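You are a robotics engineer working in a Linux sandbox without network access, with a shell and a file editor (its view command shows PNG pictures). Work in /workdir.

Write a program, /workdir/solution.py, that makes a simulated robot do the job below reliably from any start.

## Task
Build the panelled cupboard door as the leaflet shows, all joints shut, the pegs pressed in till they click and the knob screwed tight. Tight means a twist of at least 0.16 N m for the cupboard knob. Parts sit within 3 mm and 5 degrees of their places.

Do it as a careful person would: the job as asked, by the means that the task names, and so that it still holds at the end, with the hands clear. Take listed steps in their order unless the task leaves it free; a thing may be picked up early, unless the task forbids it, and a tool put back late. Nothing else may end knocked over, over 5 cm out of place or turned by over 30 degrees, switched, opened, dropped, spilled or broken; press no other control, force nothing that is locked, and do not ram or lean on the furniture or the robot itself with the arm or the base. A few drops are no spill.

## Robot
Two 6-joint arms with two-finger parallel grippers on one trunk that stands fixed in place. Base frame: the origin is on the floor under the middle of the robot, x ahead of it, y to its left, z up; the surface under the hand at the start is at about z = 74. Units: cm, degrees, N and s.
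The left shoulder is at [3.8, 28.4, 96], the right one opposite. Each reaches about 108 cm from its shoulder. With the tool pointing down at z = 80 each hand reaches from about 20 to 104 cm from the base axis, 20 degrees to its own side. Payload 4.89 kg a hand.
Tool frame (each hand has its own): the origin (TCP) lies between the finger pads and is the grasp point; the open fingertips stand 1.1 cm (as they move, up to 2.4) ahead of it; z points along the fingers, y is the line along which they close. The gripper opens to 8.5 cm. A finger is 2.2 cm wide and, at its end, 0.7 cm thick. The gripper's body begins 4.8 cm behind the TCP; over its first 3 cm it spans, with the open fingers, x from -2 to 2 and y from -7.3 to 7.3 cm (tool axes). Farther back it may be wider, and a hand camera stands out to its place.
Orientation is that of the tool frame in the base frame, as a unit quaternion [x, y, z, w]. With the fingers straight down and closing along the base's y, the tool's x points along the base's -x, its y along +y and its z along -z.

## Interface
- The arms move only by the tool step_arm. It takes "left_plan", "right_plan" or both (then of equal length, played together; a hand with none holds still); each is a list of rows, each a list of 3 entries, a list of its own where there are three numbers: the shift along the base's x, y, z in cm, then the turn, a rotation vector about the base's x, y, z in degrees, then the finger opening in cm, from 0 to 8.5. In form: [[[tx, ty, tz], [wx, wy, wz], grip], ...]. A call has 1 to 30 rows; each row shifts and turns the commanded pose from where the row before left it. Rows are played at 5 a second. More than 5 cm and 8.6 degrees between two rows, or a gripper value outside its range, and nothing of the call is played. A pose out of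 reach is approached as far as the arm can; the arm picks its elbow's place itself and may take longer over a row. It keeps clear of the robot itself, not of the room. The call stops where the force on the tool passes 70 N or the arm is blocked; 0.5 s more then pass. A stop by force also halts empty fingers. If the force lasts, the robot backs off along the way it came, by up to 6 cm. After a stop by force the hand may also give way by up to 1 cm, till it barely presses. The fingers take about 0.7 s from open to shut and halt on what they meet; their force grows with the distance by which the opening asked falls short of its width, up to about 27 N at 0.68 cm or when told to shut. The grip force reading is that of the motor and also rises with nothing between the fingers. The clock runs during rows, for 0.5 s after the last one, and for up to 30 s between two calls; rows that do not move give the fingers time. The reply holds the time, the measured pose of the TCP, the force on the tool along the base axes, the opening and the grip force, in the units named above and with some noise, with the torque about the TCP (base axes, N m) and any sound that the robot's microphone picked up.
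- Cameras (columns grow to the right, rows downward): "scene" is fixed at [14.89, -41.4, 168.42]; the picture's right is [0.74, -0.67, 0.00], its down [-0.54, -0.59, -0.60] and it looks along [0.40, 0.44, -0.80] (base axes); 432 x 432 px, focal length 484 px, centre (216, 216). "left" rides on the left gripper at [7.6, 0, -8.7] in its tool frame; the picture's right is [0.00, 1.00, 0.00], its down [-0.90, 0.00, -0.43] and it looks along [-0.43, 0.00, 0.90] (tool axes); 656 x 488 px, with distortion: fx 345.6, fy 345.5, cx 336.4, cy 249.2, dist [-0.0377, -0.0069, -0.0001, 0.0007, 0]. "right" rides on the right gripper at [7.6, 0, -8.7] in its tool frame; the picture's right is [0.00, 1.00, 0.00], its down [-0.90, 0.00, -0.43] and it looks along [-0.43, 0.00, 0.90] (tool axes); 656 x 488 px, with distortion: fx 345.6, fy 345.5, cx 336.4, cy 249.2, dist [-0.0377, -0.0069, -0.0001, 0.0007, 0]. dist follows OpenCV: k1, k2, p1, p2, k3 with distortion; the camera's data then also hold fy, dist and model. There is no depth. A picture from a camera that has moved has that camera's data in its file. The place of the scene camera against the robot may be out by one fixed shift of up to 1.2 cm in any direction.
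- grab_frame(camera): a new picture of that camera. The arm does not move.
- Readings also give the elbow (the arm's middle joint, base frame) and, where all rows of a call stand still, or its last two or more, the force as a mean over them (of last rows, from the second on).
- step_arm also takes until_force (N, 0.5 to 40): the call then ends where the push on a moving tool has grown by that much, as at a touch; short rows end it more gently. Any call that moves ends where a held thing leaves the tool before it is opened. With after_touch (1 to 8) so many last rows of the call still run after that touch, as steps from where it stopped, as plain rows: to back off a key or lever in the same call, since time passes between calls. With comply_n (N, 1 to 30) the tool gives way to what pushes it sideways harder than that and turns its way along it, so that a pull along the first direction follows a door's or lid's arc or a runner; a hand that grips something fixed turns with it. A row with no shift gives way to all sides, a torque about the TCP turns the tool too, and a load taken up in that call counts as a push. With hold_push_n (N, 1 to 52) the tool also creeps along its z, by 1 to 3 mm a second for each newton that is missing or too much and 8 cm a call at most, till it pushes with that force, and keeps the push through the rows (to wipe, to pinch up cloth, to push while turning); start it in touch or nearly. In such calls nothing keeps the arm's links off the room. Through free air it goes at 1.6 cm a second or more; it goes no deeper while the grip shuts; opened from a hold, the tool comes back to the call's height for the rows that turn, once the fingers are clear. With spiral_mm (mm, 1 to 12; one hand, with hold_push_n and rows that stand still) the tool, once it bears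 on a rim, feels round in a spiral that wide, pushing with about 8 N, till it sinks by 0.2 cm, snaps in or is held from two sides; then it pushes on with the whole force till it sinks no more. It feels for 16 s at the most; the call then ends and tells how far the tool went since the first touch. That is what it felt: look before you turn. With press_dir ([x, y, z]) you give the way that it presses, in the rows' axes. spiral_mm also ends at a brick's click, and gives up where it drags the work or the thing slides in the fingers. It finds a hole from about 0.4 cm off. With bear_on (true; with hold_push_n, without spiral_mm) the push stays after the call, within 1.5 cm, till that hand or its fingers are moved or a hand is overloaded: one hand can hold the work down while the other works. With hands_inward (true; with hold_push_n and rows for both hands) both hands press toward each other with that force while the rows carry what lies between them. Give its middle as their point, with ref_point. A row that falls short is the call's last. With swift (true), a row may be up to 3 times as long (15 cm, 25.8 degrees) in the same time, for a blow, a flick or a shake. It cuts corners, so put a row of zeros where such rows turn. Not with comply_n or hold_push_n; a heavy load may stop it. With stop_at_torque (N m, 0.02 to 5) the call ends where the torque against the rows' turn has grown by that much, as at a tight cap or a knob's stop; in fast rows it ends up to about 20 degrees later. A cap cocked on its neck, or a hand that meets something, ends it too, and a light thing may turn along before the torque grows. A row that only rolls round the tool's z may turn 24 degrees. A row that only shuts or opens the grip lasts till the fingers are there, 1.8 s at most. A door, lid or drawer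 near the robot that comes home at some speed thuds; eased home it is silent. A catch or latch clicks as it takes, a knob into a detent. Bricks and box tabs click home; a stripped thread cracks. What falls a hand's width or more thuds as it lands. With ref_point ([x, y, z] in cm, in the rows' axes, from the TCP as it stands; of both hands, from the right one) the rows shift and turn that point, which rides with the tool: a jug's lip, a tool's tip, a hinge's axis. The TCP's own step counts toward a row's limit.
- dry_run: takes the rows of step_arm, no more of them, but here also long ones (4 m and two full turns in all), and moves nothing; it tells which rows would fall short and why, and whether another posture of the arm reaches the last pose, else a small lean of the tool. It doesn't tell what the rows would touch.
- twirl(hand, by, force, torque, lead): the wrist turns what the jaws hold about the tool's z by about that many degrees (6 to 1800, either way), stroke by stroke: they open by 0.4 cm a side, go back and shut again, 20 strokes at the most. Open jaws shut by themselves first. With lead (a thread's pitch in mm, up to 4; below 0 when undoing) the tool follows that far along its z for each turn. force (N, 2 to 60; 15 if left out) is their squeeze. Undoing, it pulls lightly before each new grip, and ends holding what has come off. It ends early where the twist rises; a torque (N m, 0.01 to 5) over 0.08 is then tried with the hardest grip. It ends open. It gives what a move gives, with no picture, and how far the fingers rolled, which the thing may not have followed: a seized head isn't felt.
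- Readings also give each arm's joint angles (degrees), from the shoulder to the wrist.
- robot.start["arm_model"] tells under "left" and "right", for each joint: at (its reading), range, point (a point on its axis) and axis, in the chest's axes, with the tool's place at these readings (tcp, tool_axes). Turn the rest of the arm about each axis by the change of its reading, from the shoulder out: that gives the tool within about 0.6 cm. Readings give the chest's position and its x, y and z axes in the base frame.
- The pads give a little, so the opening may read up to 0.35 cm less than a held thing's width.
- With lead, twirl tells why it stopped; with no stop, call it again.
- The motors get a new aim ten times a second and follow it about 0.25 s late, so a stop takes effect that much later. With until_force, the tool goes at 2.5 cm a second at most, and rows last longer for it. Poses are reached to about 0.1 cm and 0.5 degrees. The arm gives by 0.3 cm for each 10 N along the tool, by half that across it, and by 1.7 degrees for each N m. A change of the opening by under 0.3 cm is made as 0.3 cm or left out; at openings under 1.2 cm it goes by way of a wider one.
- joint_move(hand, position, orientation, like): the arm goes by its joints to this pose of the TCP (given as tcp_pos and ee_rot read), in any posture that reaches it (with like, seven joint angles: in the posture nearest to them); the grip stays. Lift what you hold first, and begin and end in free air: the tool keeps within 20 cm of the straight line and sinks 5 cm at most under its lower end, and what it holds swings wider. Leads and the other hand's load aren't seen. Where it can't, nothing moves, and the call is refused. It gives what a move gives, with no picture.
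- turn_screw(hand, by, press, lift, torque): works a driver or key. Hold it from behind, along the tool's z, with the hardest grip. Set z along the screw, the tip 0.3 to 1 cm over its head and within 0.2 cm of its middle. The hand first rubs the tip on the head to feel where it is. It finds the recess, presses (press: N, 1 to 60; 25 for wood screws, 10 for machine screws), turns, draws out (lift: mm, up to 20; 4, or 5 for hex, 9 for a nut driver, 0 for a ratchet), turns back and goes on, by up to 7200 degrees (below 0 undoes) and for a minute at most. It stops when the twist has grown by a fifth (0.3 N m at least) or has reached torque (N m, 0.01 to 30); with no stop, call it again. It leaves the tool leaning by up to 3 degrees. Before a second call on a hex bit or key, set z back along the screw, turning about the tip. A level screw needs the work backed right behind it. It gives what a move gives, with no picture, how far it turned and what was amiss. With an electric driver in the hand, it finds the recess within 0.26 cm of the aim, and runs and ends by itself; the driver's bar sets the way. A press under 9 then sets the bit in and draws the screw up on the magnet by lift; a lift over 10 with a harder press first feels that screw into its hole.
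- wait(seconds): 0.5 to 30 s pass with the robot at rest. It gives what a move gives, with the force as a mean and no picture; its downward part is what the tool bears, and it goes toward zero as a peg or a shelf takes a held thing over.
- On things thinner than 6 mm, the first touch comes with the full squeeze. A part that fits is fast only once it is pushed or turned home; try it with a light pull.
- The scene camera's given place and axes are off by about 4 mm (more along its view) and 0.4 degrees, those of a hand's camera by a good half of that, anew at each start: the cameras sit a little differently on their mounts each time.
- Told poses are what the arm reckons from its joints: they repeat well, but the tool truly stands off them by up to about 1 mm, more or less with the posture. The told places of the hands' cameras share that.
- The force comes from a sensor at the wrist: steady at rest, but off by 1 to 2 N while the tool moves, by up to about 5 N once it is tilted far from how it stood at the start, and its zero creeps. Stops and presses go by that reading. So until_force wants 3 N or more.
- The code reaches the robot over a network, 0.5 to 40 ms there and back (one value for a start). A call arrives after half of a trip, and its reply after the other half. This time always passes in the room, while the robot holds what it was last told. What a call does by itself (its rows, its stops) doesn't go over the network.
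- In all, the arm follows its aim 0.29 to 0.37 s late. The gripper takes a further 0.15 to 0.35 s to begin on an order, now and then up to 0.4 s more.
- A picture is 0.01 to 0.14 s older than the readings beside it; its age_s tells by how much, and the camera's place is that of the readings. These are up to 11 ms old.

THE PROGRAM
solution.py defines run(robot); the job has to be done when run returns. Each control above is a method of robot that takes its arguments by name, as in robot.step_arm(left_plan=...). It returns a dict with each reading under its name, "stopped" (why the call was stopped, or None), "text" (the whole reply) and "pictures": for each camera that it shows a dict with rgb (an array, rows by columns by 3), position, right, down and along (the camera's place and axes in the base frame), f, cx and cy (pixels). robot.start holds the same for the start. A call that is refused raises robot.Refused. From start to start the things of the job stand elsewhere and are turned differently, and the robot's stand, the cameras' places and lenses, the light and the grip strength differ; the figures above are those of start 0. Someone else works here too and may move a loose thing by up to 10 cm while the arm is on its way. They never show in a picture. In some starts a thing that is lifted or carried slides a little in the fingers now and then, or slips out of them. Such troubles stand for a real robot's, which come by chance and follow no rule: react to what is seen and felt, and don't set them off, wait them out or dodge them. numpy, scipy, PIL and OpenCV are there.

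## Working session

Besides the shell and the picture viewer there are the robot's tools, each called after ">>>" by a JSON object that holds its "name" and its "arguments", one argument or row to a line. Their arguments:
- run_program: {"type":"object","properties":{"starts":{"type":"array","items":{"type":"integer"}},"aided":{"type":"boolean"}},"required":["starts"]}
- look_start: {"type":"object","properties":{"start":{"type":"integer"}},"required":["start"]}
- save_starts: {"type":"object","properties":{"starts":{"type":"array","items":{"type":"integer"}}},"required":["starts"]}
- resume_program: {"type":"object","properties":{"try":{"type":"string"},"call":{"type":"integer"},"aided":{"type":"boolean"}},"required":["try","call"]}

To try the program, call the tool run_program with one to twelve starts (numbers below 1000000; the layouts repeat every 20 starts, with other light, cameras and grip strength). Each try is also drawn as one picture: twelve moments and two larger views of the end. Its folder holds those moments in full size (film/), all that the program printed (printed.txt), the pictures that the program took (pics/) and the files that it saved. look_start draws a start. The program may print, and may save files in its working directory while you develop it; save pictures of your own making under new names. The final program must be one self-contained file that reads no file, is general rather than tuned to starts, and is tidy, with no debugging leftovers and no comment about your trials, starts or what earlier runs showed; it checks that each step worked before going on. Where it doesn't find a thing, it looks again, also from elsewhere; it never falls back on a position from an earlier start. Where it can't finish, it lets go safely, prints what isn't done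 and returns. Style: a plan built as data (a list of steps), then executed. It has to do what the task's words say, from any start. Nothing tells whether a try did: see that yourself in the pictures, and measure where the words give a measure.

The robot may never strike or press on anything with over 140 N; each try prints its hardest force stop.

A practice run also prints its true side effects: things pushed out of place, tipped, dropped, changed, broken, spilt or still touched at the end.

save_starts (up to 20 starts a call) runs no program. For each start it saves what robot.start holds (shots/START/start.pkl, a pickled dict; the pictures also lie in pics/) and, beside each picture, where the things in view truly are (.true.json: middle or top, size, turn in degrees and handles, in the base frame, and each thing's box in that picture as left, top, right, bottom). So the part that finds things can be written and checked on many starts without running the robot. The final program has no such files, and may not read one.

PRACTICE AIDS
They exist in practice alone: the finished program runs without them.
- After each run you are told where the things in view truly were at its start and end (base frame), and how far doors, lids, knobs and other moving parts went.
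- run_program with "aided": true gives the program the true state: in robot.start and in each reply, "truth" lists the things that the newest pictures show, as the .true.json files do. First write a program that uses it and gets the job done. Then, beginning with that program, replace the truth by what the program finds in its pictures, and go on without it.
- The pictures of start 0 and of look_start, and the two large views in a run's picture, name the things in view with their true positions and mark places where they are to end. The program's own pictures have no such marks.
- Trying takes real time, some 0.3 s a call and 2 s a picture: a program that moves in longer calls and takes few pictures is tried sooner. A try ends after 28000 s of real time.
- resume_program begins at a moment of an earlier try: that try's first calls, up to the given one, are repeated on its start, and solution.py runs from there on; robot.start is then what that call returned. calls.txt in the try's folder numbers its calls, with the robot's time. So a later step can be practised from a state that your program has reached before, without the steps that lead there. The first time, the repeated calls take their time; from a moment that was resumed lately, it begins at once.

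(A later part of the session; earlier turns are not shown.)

```bash
cd /workdir; ls; ls runs | tail -10; wc -l src/*; cat src/10_model.py src/20_view.py src/30_find.py
```

```text
build.sh
data
dev
devbuild.sh
pics
runs
shots
solution.py
src
start0
view
016_start12
016_start3
017_start0
017_start12
018_start0
018_start1
018_start12
018_start15
018_start2
018_start3
  132 src/10_model.py
   75 src/20_view.py
   81 src/30_find.py
  193 src/35_fit.py
  121 src/40_arm.py
  184 src/50_bench.py
  230 src/60_handling.py
  217 src/70_steps.py
   51 src/80_run.py
 1284 total
"""Builds the panelled cupboard door against the batten on the table.

Units are cm, degrees and N, in the base frame. A flat pose is (x, y, yaw). Every part has its long side
along its own x and its groove, if it has just one, on its own +y side.
"""
import functools
import itertools
import re
from dataclasses import dataclass, replace

import cv2
import numpy as np
from scipy.optimize import least_squares
from scipy.spatial import ConvexHull
from scipy.spatial.transform import Rotation

TABLE = 74.0
THICK = 2.7
HOVER = 6.5
SIDE = {'left': 1, 'right': -1}
STILL = (0, 0, 0), (0, 0, 0)


@dataclass(frozen=True, eq=False)
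class Kind:
    """The shape and look of a sort of thing, and the ways to hold it across its first box."""
    boxes: tuple                # concentric: half length, half width, bottom, top
    holes: tuple = ()           # x, y, z, radius
    colour: tuple = (0, 0, 0)   # against the table's: log brightness, log red/green, log green/blue
    symmetry: int = 360         # the least turn that leaves it the same
    floors: tuple = (.5,)       # heights for the fingertips, the best first
    shifts: tuple = (0,)        # distances of the grip from the middle
    lean: int = 30              # the most that the tool may lean

    @property
    def half(self):
        return np.max(self.boxes, 0)[:2]

    @property
    def width(self):
        return 2 * self.boxes[0][1]


STILE = Kind(((15.5, 2.2, 0, THICK),), tuple((x, .7, THICK, .46) for x in (-12.5, 0, 12.5)), (.4, .23, .19),
             floors=(.5, 2), shifts=(0, 2, -2, 3.6, -3.6), lean=20)
RAIL = Kind(((6, 2, 0, THICK), (8.8, 1.2, .92, 1.78)), tuple((x, 0, 1.78, .515) for x in (-7.5, 7.5)), (.38, .24, .18),
            shifts=(0, 2, -2, 3.6, -3.6))
DARK_RAIL = replace(RAIL, colour=(.15, .23, .07), symmetry=180)
PANEL = Kind(((4.5, 2.75, 0, THICK), (6.7, 4.85, .95, 1.75)), (), (.7, .11, .22), 180, (1.95,), (0, 2, -2), 0)
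BLOCK = Kind(((5.4, 3.6, 0, 2),), (), (.6, 0, .12), lean=0)
BATTEN = Kind(((17, .8, 0, 1.8),), tuple((x, 0, 1.8, .35) for x in (-14, 0, 14)), (.5, 0, .12))
KNOB = Kind(((1.5, 1.5, 0, 3.2),), symmetry=15, floors=(1.5,), lean=35)
PEG = Kind(((.45, .45, .8, 5.1),), symmetry=15, floors=(3.5,), lean=35)
STUD = np.array([6.2, -.2, 3.8])
PEG_SPOTS = [(x, y, 0) for y in (1.8, -1.8) for x in (3.6, 0, -3.6)]


@dataclass(frozen=True)
class Slot:
    """A part's place in the door, and the length of the lane along which it slides there. The door's origin
    lies on the batten's face, and its x points away from the robot."""
    name: str
    part: str
    place: tuple
    lane: float


SLOTS = (Slot('hinge stile', 'hinge stile', (-2.2, 0, 90), 2.5),
         Slot('left rail', 'end rail', (-10.4, 12.5, 180), 4),
         Slot('right rail', 'end rail', (-10.4, -12.5, 0), 4),
         Slot('middle rail', 'dark rail', (-10.4, 0, 0), 4),
         Slot('left panel', 'panel', (-10.4, 6.25, 0), 16),
         Slot('right panel', 'panel', (-10.4, -6.25, 0), 16),
         Slot('knob stile', 'knob stile', (-18.6, 0, -90), 5.5))


@dataclass(eq=False)
class Thing:
    """Lies at its place on the table, or at that place on its base; the place is None while it is not known."""
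    name: str
    kind: Kind
    place: tuple = None
    base: 'Thing' = None
    slot: Slot = None
    groove_seen: bool = False

    @property
    def pose(self):
        if self.base is None:
            return self.place
        return None if self.base.pose is None else compose(self.base.pose, self.place)


class Trouble(Exception):
    """A step did not work; the text says what was seen or felt."""


# ---------------------------------------------------------------- plane geometry

def wrap(angle, period=360):
    return (angle + period / 2) % period - period / 2


def turn(yaw):
    c, s = np.cos(np.radians(yaw)), np.sin(np.radians(yaw))
    return np.array([[c, -s, 0], [s, c, 0], [0, 0, 1]])


def to_world(pose, points):
    """Points given against a flat pose on the table, in the base frame."""
    return np.asarray(points, float) @ turn(pose[2]).T + (pose[0], pose[1], TABLE)


def to_local(pose, points):
    return (np.asarray(points, float) - (pose[0], pose[1], TABLE)) @ turn(pose[2])


def compose(pose, offset):
    return np.append(to_world(pose, (offset[0], offset[1], 0))[:2], wrap(pose[2] + offset[2]))


def relative(pose, other):
    return np.append(to_local(pose, (other[0], other[1], 0))[:2], wrap(other[2] - pose[2]))


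def corners(xs, ys, zs):
    return np.array(list(itertools.product(xs, ys, zs)), float)


def fingertip(opening):
    """How far the fingertips stand ahead of the TCP."""
    return 2.4 - .956 * (5.69 - np.sqrt(5.715 ** 2 - (opening / 2 - .52) ** 2))


# ---------------------------------------------------------------- pictures

CAMERA_AT = np.array([7.6, 0, -8.7])
CAMERA_AXES = np.array([[0, 1, 0], [-.903, 0, -.43], [-.43, 0, .903]])


class View:
    """A hand camera's picture, with the pixels that the gripper hides marked."""

    def __init__(self, picture, opening, mount):
        self.rgb = picture['rgb'].astype(np.float32)
        self.told = np.array(picture['position']), np.array([picture[k] for k in ('right', 'down', 'along')])
        self.focal = np.array([picture['f'], picture.get('fy', picture['f'])])
        self.centre = np.array([picture['cx'], picture['cy']])
        self.dist = picture.get('dist', (0,) * 5)
        self.set_mount(mount)
        self.open_pixels = self.gripper_mask(opening, mount)
        self.red = cv2.GaussianBlur(self.rgb[..., 0] - .4 * self.rgb[..., 2], (0, 0), .8)
        self.tint = None

    def set_mount(self, mount):
        """Corrects the told place by a shift and a rotation vector in the camera's own axes."""
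        position, axes = self.told
        self.position = position + mount[:3] @ axes
        self.axes = Rotation.from_rotvec(mount[3:], degrees=True).as_matrix().T @ axes

    def lens(self, rays):
        x, y = np.moveaxis(rays[..., :2] / np.maximum(rays[..., 2:], 1e-3), -1, 0)
        k1, k2, p1, p2, k3 = self.dist
        r2 = np.minimum(x * x + y * y, 2)
        scale = 1 + r2 * (k1 + r2 * (k2 + r2 * k3))
        bent = np.stack([x * scale + 2 * p1 * x * y + p2 * (r2 + 2 * x * x),
                         y * scale + 2 * p2 * x * y + p1 * (r2 + 2 * y * y)], -1)
        return np.clip(bent * self.focal + self.centre, -5000, 5000)

    def project(self, points):
        return self.lens((points - self.position) @ self.axes.T)

    def gripper_mask(self, opening, mount):
        mask = np.full(self.rgb.shape[:2], 1, np.uint8)
        half, tip = opening / 2, fingertip(opening)
        finger = corners((-1.3, 1.3), (half - .15, half + 1.4), (tip - 4.5, tip + .2))
        links = np.vstack([corners((-2, 2), (half - .2, half + 2.6), (tip - 3.9,)), corners((-2, 2), (1.2, 8), (-6.2,))])
        palm = corners((-2, 2), (0, 5), (-7.5, -5.3))
        for body, side in itertools.product((finger, links, palm), (1, -1)):
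            rays = (body * (1, side, 1) - CAMERA_AT) @ CAMERA_AXES.T - mount[:3]
            cv2.fillConvexPoly(mask, cv2.convexHull(self.lens(rays).astype(np.int32)), 0)
        mask[:2] = mask[-2:] = mask[:, :2] = mask[:, -2:] = 0
        return mask

    def sample(self, image, points):
        """The image's values at points in the room, and whether the picture shows them."""
        shape, count = points.shape[:-1], points.size // 3
        uv = np.zeros((count // 512 + 1, 512, 2), np.float32)
        uv.reshape(-1, 2)[:count] = self.project(points.reshape(-1, 3))
        values = cv2.remap(image, uv, None, cv2.INTER_LINEAR, borderMode=cv2.BORDER_REPLICATE)
        shown = cv2.remap(self.open_pixels, uv, None, cv2.INTER_NEAREST).ravel()[:count] > 0
        return values.reshape(-1, *image.shape[2:])[:count].reshape(shape + image.shape[2:]), shown.reshape(shape)

    def set_tint(self, bare_points):
        """Expresses the picture's colours against the table's, read at points that are mostly bare table."""
        log = np.log(cv2.GaussianBlur(self.rgb, (0, 0), 1) + 1)
        tint = np.dstack([log.mean(2), log[..., 0] - log[..., 1], log[..., 1] - log[..., 2]])
        values, shown = self.sample(tint, bare_points)
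        self.tint = tint - np.median(values[shown] if shown.sum() > 20 else tint[self.open_pixels > 0], 0)
        clipped = self.rgb[..., 0] > 245
        self.tint[clipped, 1] = np.maximum(self.tint[clipped, 1], self.tint[clipped, 2] / 2)

    def hide(self, points):
        """Marks what lies behind a convex thing as not shown."""
        ahead = points[(points - self.position) @ self.axes[2] > 2]
        if len(ahead) > 2:
            cv2.fillConvexPoly(self.open_pixels, cv2.convexHull(self.project(ahead).astype(np.int32)), 0)


def grid(xs, ys, z):
    x, y = np.meshgrid(xs, ys, indexing='ij')
    return np.dstack([x, y, np.full(x.shape, z)])


class Chart:
    """The views' colours on a level plane, seen from above: the median over the views that show a cell."""

    def __init__(self, views, bounds, height, cell=.4):
        self.cell = cell
        self.points = grid(np.arange(*bounds[0], cell), np.arange(*bounds[1], cell), TABLE + height)
        layers, shown = map(np.array, zip(*(view.sample(view.tint, self.points) for view in views)))
        layers = np.sort(np.where(shown[..., None], layers, 9), 0)
        count = shown.sum(0)[None, ..., None]
        self.tint = sum(np.take_along_axis(layers, np.maximum(count - k, 0) // 2, 0)[0] for k in (0, 1)) / 2
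        self.shown = shown.any(0).astype(np.float32)

    def like(self, colour, spread=(.28, .07, .07)):
        return np.exp(-.5 * (((self.tint - colour) / spread) ** 2).sum(-1)).astype(np.float32) * self.shown

    def match(self, kind, likeness, yaws=range(0, 180, 5), prior=0):
        """The pose at which the kind's outline best encloses alike cells and no more, and its score up to 1."""
        reach = int((np.hypot(*kind.half) + 1.6) / self.cell)
        steps = np.arange(-reach, reach + 1) * self.cell
        best = (-9, None)
        for yaw in yaws:
            distance = outside(kind, grid(steps, steps, 0) @ turn(yaw))
            means = []
            for kernel in (np.clip(.5 - distance / self.cell, 0, 1), (distance > .5) & (distance < 1.6)):
                kernel = (kernel / kernel.sum()).astype(np.float32)
                total, seen = (cv2.filter2D(layer, -1, kernel, borderType=cv2.BORDER_CONSTANT) for layer in (likeness, self.shown))
                means.append(total / np.maximum(seen, .6))
            score = means[0] - means[1] + prior
            peak = np.unravel_index(score.argmax(), score.shape)
            if score[peak] > best[0]:
                best = (float(score[peak]), np.append(self.points[peak][:2], yaw))
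        return best


def outside(kind, local):
    """How far points lie outside the kind's plan; negative inside."""
    x, y = abs(local[..., 0]), abs(local[..., 1])
    if kind is KNOB:
        return np.hypot(x, y) - kind.half[0]
    return np.min([np.maximum(x - box[0], y - box[1]) for box in kind.boxes], 0)


def find_batten(views):
    """The pale bar that runs across the table with the white leaflet right behind it."""
    chart = Chart(views, ((50, 115), (-50, 50)), 1.8, 1 / 3)
    white = ((chart.tint[..., 0] > .4) & (chart.tint[..., 1:].sum(-1) < 0)).astype(np.float32)
    backed = cv2.blur(np.roll(white, -12, 0) - np.roll(white, 6, 0), (100, 3))
    score, pose = chart.match(BATTEN, chart.like(BATTEN.colour, (.35, .07, .08)), range(84, 97, 2), .4 * backed)
    return pose if score > .4 else None


def find_table(views, batten):
    """The table top's bounds, ((front, back), (right, left)), measured outward from the batten."""
    chart = Chart(views, ((batten[0] - 50, batten[0] + 35), (batten[1] - 65, batten[1] + 65)), 0, .5)
    wooden = chart.tint[..., 1:].sum(-1) > .1
    bare = (chart.like((0, 0, 0), (.3, .04, .05)) - .35) * chart.shown * ~wooden
    x, y = chart.points[:, 0, 0] - batten[0], chart.points[0, :, 1] - batten[1]

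    def edge(profile, at, way):
        order = np.flatnonzero(at * way > 0)[::way]
        return at[order[np.cumsum(profile[order]).argmax()]]

    sides = [edge(bare[(x > -30) & (x < 15)].sum(0), y, way) for way in (-1, 1)]
    flanks = (y > sides[0]) & (y < sides[1]) & (abs(y) > 30)
    return np.array([[edge(bare[:, flanks].sum(1), x, way) for way in (-1, 1)], sides]) + batten[:2, None]


def find_leaflet(views, batten):
    """The corners of the wedge that the leaflet fills, from the white strip at its foot behind the batten."""
    chart = Chart(views, ((batten[0] + 3.5, batten[0] + 5.5), (batten[1] - 45, batten[1] + 45)), 2, .5)
    white = ((chart.tint[..., 0] > .4) * chart.shown).mean(0)
    middle = chart.points[0, np.convolve(white, np.ones(84), 'same').argmax(), 1]
    profile = ((1, 0), (3, 2), (20.5, 27), (22, 27), (22, 0))
    return np.array([(batten[0] + x, middle + y, TABLE + z) for x, z in profile for y in (-22, 22)])
```

```bash
cd /workdir; cat src/35_fit.py src/40_arm.py
```

```text
def outline(kind):
    """Points on the kind's level edges, and at each the way in which the picture should turn darker."""
    points, ways = [], []
    for *half, bottom, top in kind.boxes:
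        for axis, sign, z in itertools.product((0, 1), (1, -1), (bottom, top)):
            run = half[1 - axis] - .3
            way = np.eye(3)[axis] * sign
            for along in np.linspace(-run, run, int(run * 4) + 2):
                points.append(way * half[axis] + np.eye(3)[1 - axis] * along + (0, 0, z))
                ways.append(way)
    for *centre, radius in kind.holes:
        for way in (turn(angle)[:, 0] for angle in range(0, 360, 20)):
            points.append(centre + way * radius)
            ways.append(-way)
    return np.array(points), np.array(ways)


def covered(points, eye, things):
    """Which points lie in or behind one of the things, given as (kind, pose)."""
    hidden = np.zeros(len(points), bool)
    for kind, pose in things:
        start = to_local(pose, points)
        ray = to_local(pose, eye) - start + 1e-9
        for x, y, bottom, top in kind.boxes:
            cuts = (np.array([(-x, -y, bottom - .01), (x, y, top + .01)])[:, None] - start) / ray
            hidden |= np.maximum(cuts.min(0).max(1), 0) < cuts.max(0).min(1)
    return hidden


class Edges:
    """How sharply one view turns darker across a part's expected edges."""

    def __init__(self, view, kind, pose, others, span):
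        self.view = view
        local, ways = outline(kind)
        points, across = to_world(pose, local), ways @ turn(pose[2]).T
        self.pixel = np.linalg.norm(points.mean(0) - view.position) / view.focal[0]
        self.steps = np.arange(-int(span / self.pixel) * 2 - 8, int(span / self.pixel) * 2 + 9) * self.pixel / 2
        values, shown = view.sample(view.red, points[:, None] + across[:, None] * self.steps[:, None])
        beside = points + across * .15 + np.outer(local[:, 2] > 0, (0, 0, .03))
        keep = shown[:, abs(self.steps) < 3 * self.pixel].all(1) & ~covered(beside, view.position, [(kind, pose), *others])
        drop = -np.gradient(values, axis=1) * 2 / (values + 15)
        self.strength = (np.tanh(np.maximum(drop, 0) / .15) * shown)[keep]
        self.local, self.ways, self.points, self.across = local[keep], ways[keep], points[keep], across[keep]

    def score(self, moves):
        """The summed strength for each small move (dx, dy, dyaw) of the part in its own axes."""
        lever = np.radians(self.local[:, 0] * self.ways[:, 1] - self.local[:, 1] * self.ways[:, 0])
        shift = moves @ np.column_stack([self.ways[:, :2], lever]).T
        index = np.clip(np.rint((shift - self.steps[0]) * 2 / self.pixel), 0, len(self.steps) - 1).astype(int)
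        return self.strength[np.arange(len(self.local)), index].sum(1)

    def lock(self):
        """Notes where in the picture the nearest real edge runs, and how clear it is."""
        near = self.strength * np.exp(-.5 * (self.steps / self.pixel / 2.5) ** 2)
        peak = self.steps[near.argmax(1)]
        mass = (self.strength * (abs(self.steps - peak[:, None]) < 2.1 * self.pixel)) ** 3 + 1e-12
        shift = mass @ self.steps / mass.sum(1)
        self.weight = near.max(1)
        self.found = self.view.project(self.points + self.across * shift[:, None])
        tangent = self.view.project(self.points + np.cross(self.across, (0, 0, .05))) - self.view.project(self.points)
        self.normal = tangent[:, ::-1] * (1, -1) / np.linalg.norm(tangent, axis=1, keepdims=True)

    def misfit(self, pose):
        """In pixels, for each point."""
        return ((self.view.project(to_world(pose, self.local)) - self.found) * self.normal).sum(1)

    def cost(self, pose):
        return np.arctan(self.misfit(pose) / .8) * self.weight


def edges_in(views, kind, pose, others, span):
    return [e for e in (Edges(view, kind, pose, others, span) for view in views) if len(e.local) > 12]


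def fit(kind, pose, views, others=(), span=.8):
    """Refines a pose by the part's edges. Gives it with the share of the shown edge points that agree: the
    lesser of that on its long sides and that on its ends and holes."""
    edges = edges_in(views, kind, pose, others, 2 * span)
    if not edges:
        return pose, 0
    steps = np.linspace(-span, span, 17)
    moves = corners(steps, steps, np.degrees(steps[::2] / np.hypot(*kind.half)))
    pose = compose(pose, moves[sum(e.score(moves) for e in edges).argmax()])
    for _ in range(3):
        edges = edges_in(views, kind, pose, others, 0)
        if not edges:
            return pose, 0
        for e in edges:
            e.lock()
        start = pose
        pose = least_squares(lambda p: np.concatenate([e.cost(p) for e in edges] + [(p - start) * .5]), start).x
    agrees = np.concatenate([(abs(e.misfit(pose)) < 1.5) & (e.weight > .2) for e in edges])
    on_side = np.concatenate([(abs(e.local[:, 1]) == e.ways[:, 1] * e.local[:, 1]) for e in edges])
    return pose, min(agrees[group].sum() / (group.sum() + 4) for group in (on_side, ~on_side))


def calibrate(views, things):
    """The camera's true mount, from views of resting things with the wrist turned all round; None where
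    the views do not agree on it."""
    mount, poses = np.zeros(6), np.array([pose for _, pose in things])

    def cost(values, soft):
        for view in views:
            view.set_mount(values[:6])
        now = values[6:].reshape(-1, 3)
        errors = [e.misfit(now[i]) * e.weight / 3 if soft else e.cost(now[i]) for i, e in edges]
        return np.concatenate(errors + [values[:6] * 3, (now - poses).ravel() * .1])

    for first in (True, False, False):
        edges, agreeing = [], set()
        for (i, (kind, _)), view in itertools.product(enumerate(things), views):
            others = things[:i] + things[i + 1:]
            pose, share = fit(kind, poses[i], [view], others, .9 if first else .2)
            for e in edges_in([view], kind, pose, others, 0):
                if share > .45 and len(e.local) > 60:
                    e.lock()
                    edges.append((i, e))
                    if np.linalg.norm((pose - poses[i])[:2]) < .08:
                        agreeing.add(view)
        values = least_squares(cost, np.append(mount, poses), args=(first,)).x
        cost(values, first)
        mount, poses = values[:6], values[6:].reshape(-1, 3)
    return mount if len(agreeing) >= .7 * len(views) else None


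KNOB_PROFILE = np.array([(1.15, 3.2), (1.5, 2.65), (1.35, 1.6), (.9, 0)])


def knob_scores(views, places):
    """For each place, how evenly a standing knob shows there: a rim darker and a top greyer than the table."""
    ways = np.array([turn(angle)[:, 0] for angle in range(0, 360, 30)])
    total, count = np.zeros((2, len(places), len(ways)))
    for view in views:
        light = np.minimum(view.tint[..., 0], .5)
        warmth = np.minimum(cv2.GaussianBlur(view.tint[..., 1] + view.tint[..., 2], (0, 0), 1.5), .05)
        seen = np.flatnonzero(view.sample(light, places + (0, 0, 2.6))[1])
        for chunk in np.array_split(seen, len(seen) // 9000 + 1):
            rays = places[chunk] - view.position
            slope = rays @ ways.T / (-rays[:, 2:] - 2.6)
            ring = KNOB_PROFILE[(KNOB_PROFILE[:, 0] + slope[..., None] * KNOB_PROFILE[:, 1]).argmax(-1)]
            rim = places[chunk, None] + ways * ring[..., :1] + ring[..., 1:] * (0, 0, 1)
            beyond, shown = view.sample(light, rim + ways * .3)
            darker = beyond - view.sample(light, rim - ways * .15)[0]
            greyer = view.sample(warmth, rim + ways * .7)[0] - view.sample(warmth, places[chunk, None] + ways * .8 + (0, 0, 3))[0]
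            total[chunk] += (np.tanh(darker / .15) + np.tanh(greyer / .15)) / 2 * shown
            count[chunk] += shown
    scores = total / (count + .3)
    return scores.mean(1) - scores.std(1) / 2


def find_knob(views, bounds, things):
    """The best place for the knob within bounds and clear of the things, and its score up to 1."""
    for cell in (.25, .05):
        places = grid(np.arange(*bounds[0], cell), np.arange(*bounds[1], cell), TABLE).reshape(-1, 3)
        for kind, pose in things:
            places = places[outside(kind, to_local(pose, places)) > 1]
        if not len(places):
            return 0, None
        scores = knob_scores(views, places)
        best = places[scores.argmax(), :2]
        bounds = best[:, None] + (-.4, .4)
    return scores.max(), np.append(best, 0)


def groove_depth(view, pose, side, others):
    """How much darker the middle of a rail's side is than its upper lip; None where the view does not show it."""
    lip, slot = (to_world(pose, corners(np.linspace(-5, 5, 15), (2 * side,), zs)).reshape(15, -1, 3)
                 for zs in ((2, 2.2), (1.2, 1.4, 1.6)))
    light = np.log(view.rgb[..., 0] + 5)
    (upper, _), (lower, shown) = view.sample(light, lip), view.sample(light, slot)
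    shown = shown.all(1) & ~covered(slot[:, 0] + turn(pose[2])[:, 1] * side * .1, view.position, others)
    return np.median((upper.mean(1) - lower.mean(1))[shown]) if shown.sum() > 5 else None


def paleness(views, pose):
    """Lower for the dark rail than for the end rails."""
    points = to_world(pose, corners(np.linspace(-5, 5, 11), (-1, 0, 1), (THICK,)))
    tints = np.vstack([values[shown] for values, shown in (view.sample(view.tint, points) for view in views)])
    return np.median(tints, 0) @ (.3, -.3, 1)


def brassiness(views, pose):
    """How much yellower a stile is at the stud's place than beside it."""
    levels = []
    for view in views:
        points = to_world(pose, [(STUD[0] + x, STUD[1], THICK + .6) for x in (0, -2, 2)])
        yellow, shown = view.sample(view.tint[..., 2] - view.tint[..., 1], points)
        if shown.all():
            levels.append(yellow[0] - yellow[1:].mean())
    return np.mean(levels or [0])


# ---------------------------------------------------------------- the arms
# A tool pose is (x, y, z, yaw, lean). At yaw 0 the camera is on the robot's side of the fingers; a lean tips
# the fingers away from the camera, about the line along which they close.

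def rotation(tool):
    c, s = np.cos(np.radians(tool[4])), np.sin(np.radians(tool[4]))
    return turn(tool[3]) @ np.array([[-c, 0, s], [0, 1, 0], [-s, 0, -c]])


def raised(tool, height):
    return tool + (0, 0, height, 0, 0)


@functools.lru_cache(None)
def hand_spheres(opening):
    """Spheres (x, y, z, radius) in the tool frame that outline the fingers, their links, the camera and the body."""
    parts = [corners(np.linspace(-1.1, 1.1, 5), np.outer((1, -1), (opening / 2, opening / 2 + thick)).ravel(),
                     (fingertip(opening) - depth,))
             for depth, thick in ((0, .75), (.7, .98), (1.4, 1.23), (2.2, 1.5), (3, 2.1), (3.9, 2.7))]
    parts += [corners((-2, 0, 2), np.linspace(-7.3, 7.3, 15), (-4.8,)),
              corners(np.linspace(4, 11, 7), np.linspace(-3, 3, 6), (-7,)), corners((11,), (-3, 0, 3), (-10, -13))]
    return np.vstack([np.pad(np.vstack(parts), ((0, 0), (0, 1))), [(0, 0, z, 4.5) for z in (-12, -16, -20)]])


class Posture:
    """How an arm stands at a tool pose: its stretch from the shoulder, its last joint's roll and its wrist."""

    def __init__(self, side, tool):
        axes, shoulder = rotation(tool), np.array([6, 42 * side, 96])
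        wrist = tool[:3] - 24.2 * axes[:, 2]
        x, y, _ = wrist - shoulder
        heading = np.degrees(np.arctan2(y, x) + side * np.arcsin(13.4 / max(np.hypot(x, y), 14)))
        ahead, across, _ = turn(heading).T
        link = np.cross(axes[:, 2], across)
        knuckle = wrist - 10 * link / np.linalg.norm(link)
        self.stretch = np.hypot((knuckle - shoulder) @ ahead, knuckle[2] - shoulder[2])
        self.roll = np.degrees(np.arctan2(-link @ axes[:, 1], -link @ axes[:, 0]))
        self.yaw = heading + self.roll + wrap(tool[3] - heading - self.roll)
        self.spheres = np.column_stack([[wrist, knuckle, knuckle + 13.4 * side * across], [6] * 3])
        self.possible = self.stretch < 81 and abs(self.roll) < 168 and side * tool[1] > -36


class Arm:
    def __init__(self, robot, name):
        self.robot, self.name, self.side = robot, name, SIDE[name]
        self.reply = robot.start
        self.opening = 8.5
        self.mount = np.zeros(6)
        self.clicks = 0
        self.rest = np.array([50, 52 * self.side, 104, 0, 0])

    def reading(self, name):
        return self.reply[f'{self.name}_{name}']

    @property
    def axes(self):
        return Rotation.from_quat(self.reading('ee_rot')).as_matrix()

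    @property
    def tool(self):
        _, closing, pointing = self.axes.T
        yaw = np.degrees(np.arctan2(-closing[0], closing[1]))
        return np.array([*self.reading('tcp_pos'), yaw, np.degrees(np.arctan2(pointing @ turn(yaw)[:, 0], -pointing[2]))])

    def call(self, control, **arguments):
        """Runs a control of the robot and gives the reason for which it stopped, if any."""
        try:
            self.reply = getattr(self.robot, control)(**arguments)
        except self.robot.Refused as refusal:
            raise Trouble(f'the robot refused {control}: {refusal}')
        self.clicks += bool(re.search('snap|click', str(self.reply.get('heard'))))
        return self.reply['stopped']

    def play(self, rows, **options):
        """Plays rows of (shift, turn). Tells whether they ended at the force that until_force asks for."""
        plan = [[list(map(float, shift)), list(map(float, twist)), float(self.opening)] for shift, twist in rows]
        for first in range(0, len(plan), 30):
            stopped = self.call('step_arm', **{f'{self.name}_plan': plan[first:first + 30]}, **options)
            if stopped and 'as much as was asked' in stopped:
                return True
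            if stopped:
                raise Trouble(stopped)
        return False

    def line(self, start, goal, pace):
        """Tool poses a row apart from start to goal, turning the way round that the wrist allows."""
        start, goal = (np.array([*tool[:3], Posture(self.side, tool).yaw, tool[4]]) for tool in (start, goal))
        count = max(np.linalg.norm((goal - start)[:3]) / pace, np.linalg.norm((goal - start)[3:]) / 7.5)
        return np.linspace(start, goal, int(count) + 2)

    def rows(self, goal, pace):
        line = self.line(self.tool, goal, pace)
        axes = Rotation.from_matrix([self.axes] + [rotation(tool) for tool in line[1:]])
        return list(zip(np.diff(line[:, :3], axis=0), (axes[1:] * axes[:-1].inv()).as_rotvec(degrees=True)))

    def move(self, goal, within=.5):
        """Goes straight to a tool pose through free air, and corrects what is left over."""
        for _ in range(3):
            self.play(self.rows(goal, 4 if self.opening else 3) + [STILL])
            miss = np.linalg.norm((self.tool - goal)[:3])
            if miss < within:
                return
        if miss > .5:
            raise Trouble(f'the {self.name} hand stays {miss:.1f} cm short of its aim')

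    def touch(self, goal, force, pace=.5):
        """Feels its way toward a tool pose. Tells whether it met something."""
        return self.play(self.rows(goal, pace), until_force=force)

    def jaws(self, opening):
        self.opening = opening
        self.play([STILL])

    def holds(self, width):
        return -.45 < self.reading('opening') - width < .3

    def view(self):
        picture = self.robot.grab_frame(camera=self.name)['pictures'][self.name]
        return View(picture, self.reading('opening'), self.mount)
```

```bash
cd /workdir; cat src/50_bench.py src/60_handling.py
```

```text
# ---------------------------------------------------------------- what is known of the table

@dataclass(frozen=True)
class Grip:
    """A way to hold a thing: by which arm, where along it and how deep, how turned and how wide opened for it."""
    arm: Arm
    kind: Kind
    shift: float
    flip: float
    lean: float
    floor: float
    slack: float

    @property
    def opening(self):
        return self.kind.width + self.slack

    def tool(self, pose):
        c, s = np.cos(np.radians(self.lean)), np.sin(np.radians(self.lean))
        tip = fingertip(self.kind.width)
        x, y, yaw = compose(compose(pose, (self.shift, 0, self.flip)), ((.6 - tip) * s, 0, 0))
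        return np.array([x, y, TABLE + self.floor + tip * c + 1.1 * abs(s), yaw, self.lean])


def rim(kind):
    """Points round a kind's plan, at the height of its foot."""
    return np.unique(outline(kind)[0][::3] * (1, 1, 0), axis=0) + (0, 0, kind.boxes[0][2])


def alike(kind, pose):
    return [pose + (0, 0, angle) for angle in range(0, 360, kind.symmetry)]


class Bench:
    """The things on the table, and the room that they leave."""

    def __init__(self, robot):
        self.arms = [Arm(robot, name) for name in SIDE]
        self.active = self.arms[0]
        self.hinge, self.knob_stile = Thing('hinge stile', STILE), Thing('knob stile', STILE)
        self.batten, self.block, self.knob = Thing('batten', BATTEN), Thing('peg block', BLOCK), Thing('knob', KNOB)
        self.things = [self.batten, self.hinge, self.knob_stile, Thing('panel', PANEL), Thing('panel', PANEL), self.block,
                       Thing('dark rail', DARK_RAIL), Thing('end rail', RAIL), Thing('end rail', RAIL), self.knob]
        self.pegs = [Thing('peg', PEG, base=self.block, place=spot) for spot in PEG_SPOTS]
        self.table = self.leaflet = self.site = self.held = None
        self.surveys = self.block_yaw = 0
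        self.done = set()

    @property
    def door(self):
        return compose(self.hinge.pose, (0, -2.2, -90)) if self.hinge.slot else self.site

    def loose(self):
        return [thing for thing in self.things if not (thing.slot or thing.base or thing in (self.batten, self.block))]

    def built(self):
        return [thing for thing in self.things if thing.slot]

    def solids(self, *skip):
        return [(thing.kind, thing.pose) for thing in self.things + self.pegs if thing.pose is not None and thing not in skip]

    def clearance(self, spheres, solids):
        points = spheres[:, :3]
        gaps = [self.table[0, 1] + 3 - points[:, 0], (points @ self.leaflet.equations[:, :3].T + self.leaflet.equations[:, 3]).max(1)]
        for kind, pose in solids:
            local = abs(to_local(pose, points))
            gaps += [(local - (x, y, top)).max(1) for x, y, _, top in kind.boxes]
        return (np.min(gaps, 0) - spheres[:, 3]).min()

    def room(self, arm, tool, opening, solids, load=()):
        """The least gap between the hand at a tool pose and all else; far below 0 where the arm cannot stand so."""
        posture = Posture(arm.side, tool)
        if not posture.possible:
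            return -np.inf
        spheres = np.vstack([hand_spheres(opening), *load])
        spheres[:, :3] = spheres[:, :3] @ rotation(tool).T + tool[:3]
        return self.clearance(np.vstack([spheres, posture.spheres]), solids)

    def strain(self, arm, tool, opening, solids):
        """How awkward a tool pose is; infinite where it cannot be taken."""
        above = Posture(arm.side, raised(tool, HOVER))
        gap = self.room(arm, tool, opening, solids) if above.possible else -1
        if gap < .05:
            return np.inf
        return (6 * max(.8 - gap, 0) + max(above.stretch - 77, 0) + max(-arm.side * tool[1], 0) / 10
                + abs(above.roll) / 90 + max(tool[4] - 15, 0) / 5)

    def choose_grip(self, thing, start, goals, level=0, **limits):
        """The easiest grip that takes a thing from the start to one of the goals, which are given as (cost, pose)
        and lie a level above the table. Gives it with the poses at which it takes and leaves the thing, or None.
        Limits override those of the thing's kind."""
        kind, solids = replace(thing.kind, **limits), self.solids(thing)
        ends = [[(cost, pose) for cost, place in end for pose in alike(kind, place)] for end in ([(0, start)], goals)]
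        options = itertools.product(self.arms, kind.shifts, (0, 180) if kind.symmetry == 360 else (0,),
                                    range(-kind.lean, kind.lean + 1, 5), kind.floors, (1.6, .8))
        grips = [Grip(arm, kind, *option) for arm, *option in options]

        def fuss(grip):
            return (abs(grip.lean) / 4 + abs(grip.shift) / 2 + 3 * (grip.floor - kind.floors[0]) + (grip.slack < 1)
                    + 1.5 * (grip.arm is not self.active))

        best = np.inf, None
        for grip in sorted(grips, key=fuss):
            total, chosen = fuss(grip), []
            for end, height in zip(ends, (0, level)):
                least, where = best[0] - total, None
                for cost, pose in end:
                    if cost < least:
                        cost += self.strain(grip.arm, raised(grip.tool(pose), height), grip.opening, solids)
                        if cost < least:
                            least, where = cost, pose
                if where is None:
                    break
                total += least
                chosen.append(where)
            else:
                best = total, (grip, *chosen)
        return best[1]

    def vantage(self, arm, pose, aim):
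        """A clear tool pose, turned like the flat pose, that has it at the aim in the tool frame; None if there is none."""
        for lean in (0, 10, 20, -10):
            tool = np.array([*to_world(pose, (0, 0, 2)), pose[2], lean])
            tool[:3] -= rotation(tool) @ aim
            if self.room(arm, tool, 8.5, self.solids()) > 1:
                return tool

    def route(self, arm, goal, load):
        """Waypoints to a tool pose: straight, else by way of a height, else also backing off from the leaflet."""
        if self.leaflet is None:
            return [goal]
        up, over = (np.maximum(tool, (0, -999, TABLE + 12, -999, -999)) for tool in (arm.tool, goal))
        backs = [np.minimum(tool, (self.batten.pose[0] - 22, 999, 999, 999, 999)) for tool in (up, over)]
        solids = self.solids()

        def gap(way):
            return min(1.2, *(self.room(arm, tool, arm.opening, solids, load)
                              for a, b in zip([arm.tool] + way, way) for tool in arm.line(a, b, 2)[1:]))

        return max([[goal], [up, over, goal], [up, *backs, over, goal]], key=gap)

    def lane(self, slot, part, margin):
        """The box that a part sweeps on its way into a slot, as (kind, pose)."""
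        x, y = abs(turn(slot.place[2])[:2, :2]) @ part.kind.half
        return Kind(((x + slot.lane / 2 + margin, y + margin, 0, THICK),)), compose(self.door, (slot.place[0] - slot.lane / 2, slot.place[1], 0))

    def in_the_way(self, slot, part):
        box, pose = self.lane(slot, part, 2)
        return [thing for thing in self.loose()
                if thing is not part and outside(box, to_local(pose, to_world(thing.pose, rim(thing.kind)))).min() < 0]

    def free_spots(self, thing, near):
        """Places for a thing off the door's ground and clear of all else, as (cost, pose), the best first."""
        cells = grid(*(np.arange(low, high, .5) for low, high in self.table), TABLE)
        ground = Kind(((17.5, 18, 0, 0),)), compose(self.door, (-17.5, 0, 0))
        low, high = self.leaflet.min_bound[:2], self.leaflet.max_bound[:2]
        gaps = [outside(kind, to_local(pose, cells)) for kind, pose in self.solids(thing) + [ground]]
        gaps += [np.maximum(low - cells[..., :2], cells[..., :2] - high).max(-1) - 2,
                 np.minimum(cells[..., :2] - self.table[:, 0], self.table[:, 1] - cells[..., :2]).min(-1)]
        gaps = np.min(gaps, 0)
        centres = np.argwhere(gaps[::3, ::3] > thing.kind.half[1]) * 3
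        spots = []
        for yaw in range(0, min(thing.kind.symmetry, 180), 15):
            index = np.rint(centres[:, None] + (rim(thing.kind) @ turn(yaw).T)[:, :2] * 2).astype(int)
            gap = gaps[tuple(np.clip(index, 0, np.array(gaps.shape) - 1).T)].min(0)
            places = cells[tuple(centres.T)][:, :2]
            costs = np.linalg.norm(places - near[:2], axis=1) / 8 + 2 * np.maximum(3 - gap, 0) + np.maximum(places[:, 0] - 75, 0) / 3
            spots += [(costs[i], np.append(places[i], yaw + flip)) for i in np.argsort(costs + 99 * (gap < 1))[:25:3]
                      for flip in range(0, thing.kind.symmetry, 180) if gap[i] >= 1]
        return sorted(spots, key=lambda spot: spot[0])[:60]

    def choose_site(self):
        """Where along the batten to build: by the hinge stile if it lies there, and clear of the peg block."""
        face = compose(self.batten.pose, (0, .8, -90))
        lying = relative(face, self.hinge.pose)

        def cost(shift):
            x, y, _ = to_local(compose(face, (0, shift, 0)), to_world(self.block.pose, rim(BLOCK))).T
            gap = np.min([np.maximum(-27 - x, abs(y) - 15.5), np.maximum(-33.5 - x, abs(y) - 11.2)])
            return 10 * max(3 - gap, 0) + abs(shift - lying[1] * (lying[0] > -8)) / 2 + abs(shift) / 4

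        self.site = compose(face, (0, min(np.arange(-4.5, 4.6, .1), key=cost), 0))


# ---------------------------------------------------------------- looking and handling

class Workshop(Bench):
    """Looks at the things and moves them, one arm at a time while the other rests."""

    def travel(self, arm, goal, opening=None):
        if arm is not self.active:
            self.travel(self.active, self.active.rest)
            self.active = arm
        if opening is not None:
            arm.opening = opening
        load = []
        if self.held:
            thing, grip, pose = self.held
            tool = grip.tool(pose)
            load = [np.pad((to_world(pose, rim(thing.kind)) - tool[:3]) @ rotation(tool), ((0, 0), (0, 1)))]
        for tool in self.route(arm, goal, load):
            if np.abs(wrap(tool - arm.tool)).max() > .6:
                arm.move(tool)
        if opening is not None and abs(arm.reading('opening') - opening) > .3:
            arm.jaws(opening)
        if self.held and not arm.holds(self.held[0].kind.width):
            raise Trouble(f'the {self.held[0].name} has left the fingers')

    def view(self, arm):
        view = arm.view()
        if self.table is None:
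            view.set_tint(grid(np.arange(58, 86), np.arange(-40, 41), TABLE))
            return view
        bare = grid(*(np.arange(low, high) for low, high in self.table), TABLE).reshape(-1, 3)
        bare = bare[((bare < self.leaflet.min_bound) | (bare > self.leaflet.max_bound)).any(1)]
        view.set_tint(bare[~covered(bare, view.position, self.solids())])
        return view

    def measure(self, thing, views):
        """Where the views show a thing that is near its last place; None if they do not."""
        if thing.kind is KNOB:
            score, pose = find_knob(views, thing.pose[:2, None] + (-1.5, 1.5), [])
            return pose if score > .3 else None
        pose, share = fit(thing.kind, thing.pose, views, self.solids(thing))
        return pose if share > (.2 if thing.slot else .35) else None

    def locate(self, arm, thing):
        view = self.view(arm)
        pose = self.measure(thing, [view])
        if pose is None:
            raise Trouble(f'the {thing.name} is not seen where it lay')
        thing.place = pose
        return view

    def survey(self):
        """Looks over the whole table, each time from other places, and finds all that is not built in."""
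        sway = np.array([(0, 0, 0, 0, 0), (-3, 4, -2, 10, 0), (1, -4, -4, -10, 0)][self.surveys % 3])
        self.surveys += 1
        views = []
        for arm in sorted(self.arms, key=lambda arm: arm is not self.active):
            for x, y, z, lean in ((56, 11, 114, -10), (74, 11, 112, 0), (74, 42, 112, 0), (56, 42, 114, -10)):
                self.travel(arm, sway + (x, 4 + y * arm.side, z, 0, lean), 8.5)
                views.append(self.view(arm))
        if self.site is None:
            self.find_fixtures(views)
        for view in views:
            view.hide(self.leaflet.points)
        for thing in self.things[1:]:
            if thing.place is not None and thing.base is None:
                pose = self.measure(thing, views)
                if pose is None and thing.slot:
                    self.unseat(thing)
                thing.place = pose
        for kind, height, mark in ((STILE, 2.7, brassiness), (PANEL, 2, None), (BLOCK, 2, None), (RAIL, 2.4, paleness)):
            lost = [thing for thing in self.things if thing.place is None and thing.kind.boxes == kind.boxes]
            if lost:
                self.find_parts(views, lost, height, mark)
        if self.knob.place is None:
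            score, pose = find_knob(views, self.table + (1, -1), self.solids())
            if score < .3:
                raise Trouble('the knob is not found')
            self.knob.place = pose

    def find_fixtures(self, views):
        batten = find_batten(views)
        if batten is None:
            raise Trouble('the batten is not found')
        self.batten.place = fit(BATTEN, batten, views)[0]
        self.table, self.leaflet = find_table(views, batten), ConvexHull(find_leaflet(views, batten))

    def find_parts(self, views, lost, height, mark):
        """Finds parts of one shape, and tells them apart by a mark that rises from the first to the last."""
        kind = lost[-1].kind
        chart = Chart(views, self.table + (-2, 2), height)
        likeness = np.max([chart.like(thing.kind.colour) for thing in lost], 0)
        solids, poses = self.solids(), []
        for thing in lost:
            for taken, pose in solids:
                likeness *= outside(taken, to_local(pose, chart.points)) > .5
            score, pose = chart.match(kind, likeness, prior=-1. * (chart.points[..., 0] > self.table[0, 1] - 1.5))
            pose, share = max((fit(kind, pose + (0, 0, flip), views, solids) for flip in (0, 180)), key=lambda found: found[1])
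            if score < .2 or share < .25:
                raise Trouble(f'a {thing.name} is not found')
            poses.append(pose)
            solids.append((kind, pose))
        if kind is BLOCK:
            poses[0][2] = self.block_yaw = self.block_yaw + wrap(poses[0][2] - self.block_yaw, 180)
        for thing, pose in zip(lost, sorted(poses, key=lambda pose: mark(views, pose)) if mark else poses):
            thing.place, thing.groove_seen = pose, False

    def unseat(self, part):
        """Notes that a part no longer sits in the door."""
        self.done.discard(part.slot.name)
        part.place, part.base, part.slot = part.pose, None, None

    def find_groove(self, rail):
        """Looks at an end rail's sides, and turns its pose so that the groove is on its +y side."""
        depths = {}
        for side, arm in itertools.product((1, -1), sorted(self.arms, key=lambda arm: -arm.side * rail.pose[1])):
            tool = self.vantage(arm, rail.pose - (0, 0, 90 * side), (-3.5, 0, 7))
            if tool is None or side in depths or max(depths.values(), default=0) > .3:
                continue
            self.travel(arm, tool, 0)
            depth = groove_depth(self.locate(arm, rail), rail.pose, side, self.solids(rail))
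            if depth is not None:
                depths[side] = depth
        if sum(side * (depth - .17) for side, depth in depths.items()) < 0:
            rail.place = rail.place + (0, 0, 180)
        rail.groove_seen = len(depths) == 2 or max(depths.values(), default=0) > .3

    def inspect(self):
        """Looks at the door from above. Parts that are seen off their places count as not built in."""
        arm = self.active
        tool = self.vantage(arm, compose(self.door, (-11.5, 0, 0)), (1.9, 0, 19))
        if tool is None:
            raise Trouble('the door cannot be looked at from above')
        self.travel(arm, tool, 8.5)
        views = [self.view(arm)]
        poses = {part: self.measure(part, views) for part in self.built()}
        if poses[self.hinge] is None:
            raise Trouble('the hinge stile is not seen where it lay')
        self.hinge.place = poses.pop(self.hinge)
        for part, pose in poses.items():
            if pose is not None:
                off = relative(compose(self.door, part.slot.place), pose)
                if (np.abs(off) > (.25, .25, 2.5)).any():
                    self.unseat(part)
                if part.base is None:
                    part.place = pose
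        return [part for part, pose in poses.items() if pose is not None and part.slot]

    def grasp(self, thing, grip, pose):
        """Closes the fingers on a thing. The pose is the thing's own or, where it is symmetric, one alike."""
        arm, turned = grip.arm, relative(thing.pose, pose)
        self.travel(arm, raised(grip.tool(pose), HOVER), 8.5)
        self.locate(arm, thing.base or thing)
        pose = compose(thing.pose, turned)
        arm.opening = grip.opening
        arm.move(raised(grip.tool(pose), HOVER - 1.5), .08)
        if arm.touch(grip.tool(pose), 6):
            raise Trouble(f'the fingers met something on their way down to the {thing.name}')
        self.held = thing, grip, None
        arm.jaws(0)
        if not arm.holds(thing.kind.width):
            raise Trouble(f'the fingers shut to {arm.reading("opening")} cm, which is not the {thing.name}')
        return pose

    def lift(self, thing, grip, pose):
        pose = self.grasp(thing, grip, pose)
        self.held = thing, grip, pose
        thing.place = thing.base = None
        grip.arm.move(raised(grip.tool(pose), HOVER))

    def lower(self, pose):
        """Lowers the held thing at a pose till it rests. Gives how far above the table's level that is."""
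        _, grip, _ = self.held
        tool = grip.tool(pose)
        self.travel(grip.arm, raised(tool, HOVER))
        grip.arm.touch(raised(tool, 1), 5)
        for force in (4, 12):
            grip.arm.touch(raised(tool, -.8), force, .2)
            if grip.arm.tool[2] - tool[2] < 1:
                break
        return grip.arm.tool[2] - tool[2]

    def let_go(self):
        (_, grip, _), self.held = self.held, None
        grip.arm.jaws(grip.opening)
        grip.arm.move(raised(grip.arm.tool, HOVER))

    def carry(self, thing, grip, start, goal):
        self.lift(thing, grip, start)
        if self.lower(goal) > 1:
            raise Trouble(f'something lies where the {thing.name} was to be set down')
        thing.place = goal
        self.let_go()
        self.locate(grip.arm, thing)

    def park(self, thing, onward=None, **limits):
        """Moves a thing off the door's ground; with an onward pose, to where one grip can take it on to that."""
        spots = self.free_spots(thing, thing.pose if onward is None else onward)
        if onward is not None:
            spots = list(itertools.islice((spot for spot in spots if self.choose_grip(thing, spot[1], [(0, onward)], **limits)), 16))
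        choice = self.choose_grip(thing, thing.pose, spots)
        if choice is None:
            raise Trouble(f'there is no way to move the {thing.name} aside')
        self.carry(thing, *choice)

    def way_to(self, thing, goal, **limits):
        """A grip that takes a thing to the goal, if need be after moving it or its nearest neighbour."""
        if not self.choose_grip(thing, thing.pose, [(0, thing.pose)]):
            others = [other for other in self.loose() if other is not thing]
            if others:
                self.park(min(others, key=lambda other: outside(other.kind, to_local(other.pose, to_world(thing.pose, rim(thing.kind)))).min()))
        if not self.choose_grip(thing, thing.pose, [(0, goal)], **limits):
            self.park(thing, goal, **limits)
        choice = self.choose_grip(thing, thing.pose, [(0, goal)], **limits)
        if choice is None:
            raise Trouble(f'no grip takes the {thing.name} to its place')
        return choice

    def secure(self):
        """Puts back what is still held, lets go and lifts the hand."""
        arm = self.active
        if self.held:
            thing, _, pose = self.held
            if pose is not None and arm.holds(thing.kind.width):
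                arm.move(raised(arm.tool, max(TABLE + 12 - arm.tool[2], 0)))
                self.lower(pose)
                thing.place = pose
            self.let_go()
        arm.move(raised(arm.tool, max(TABLE + 12 - arm.tool[2], 0)))
```

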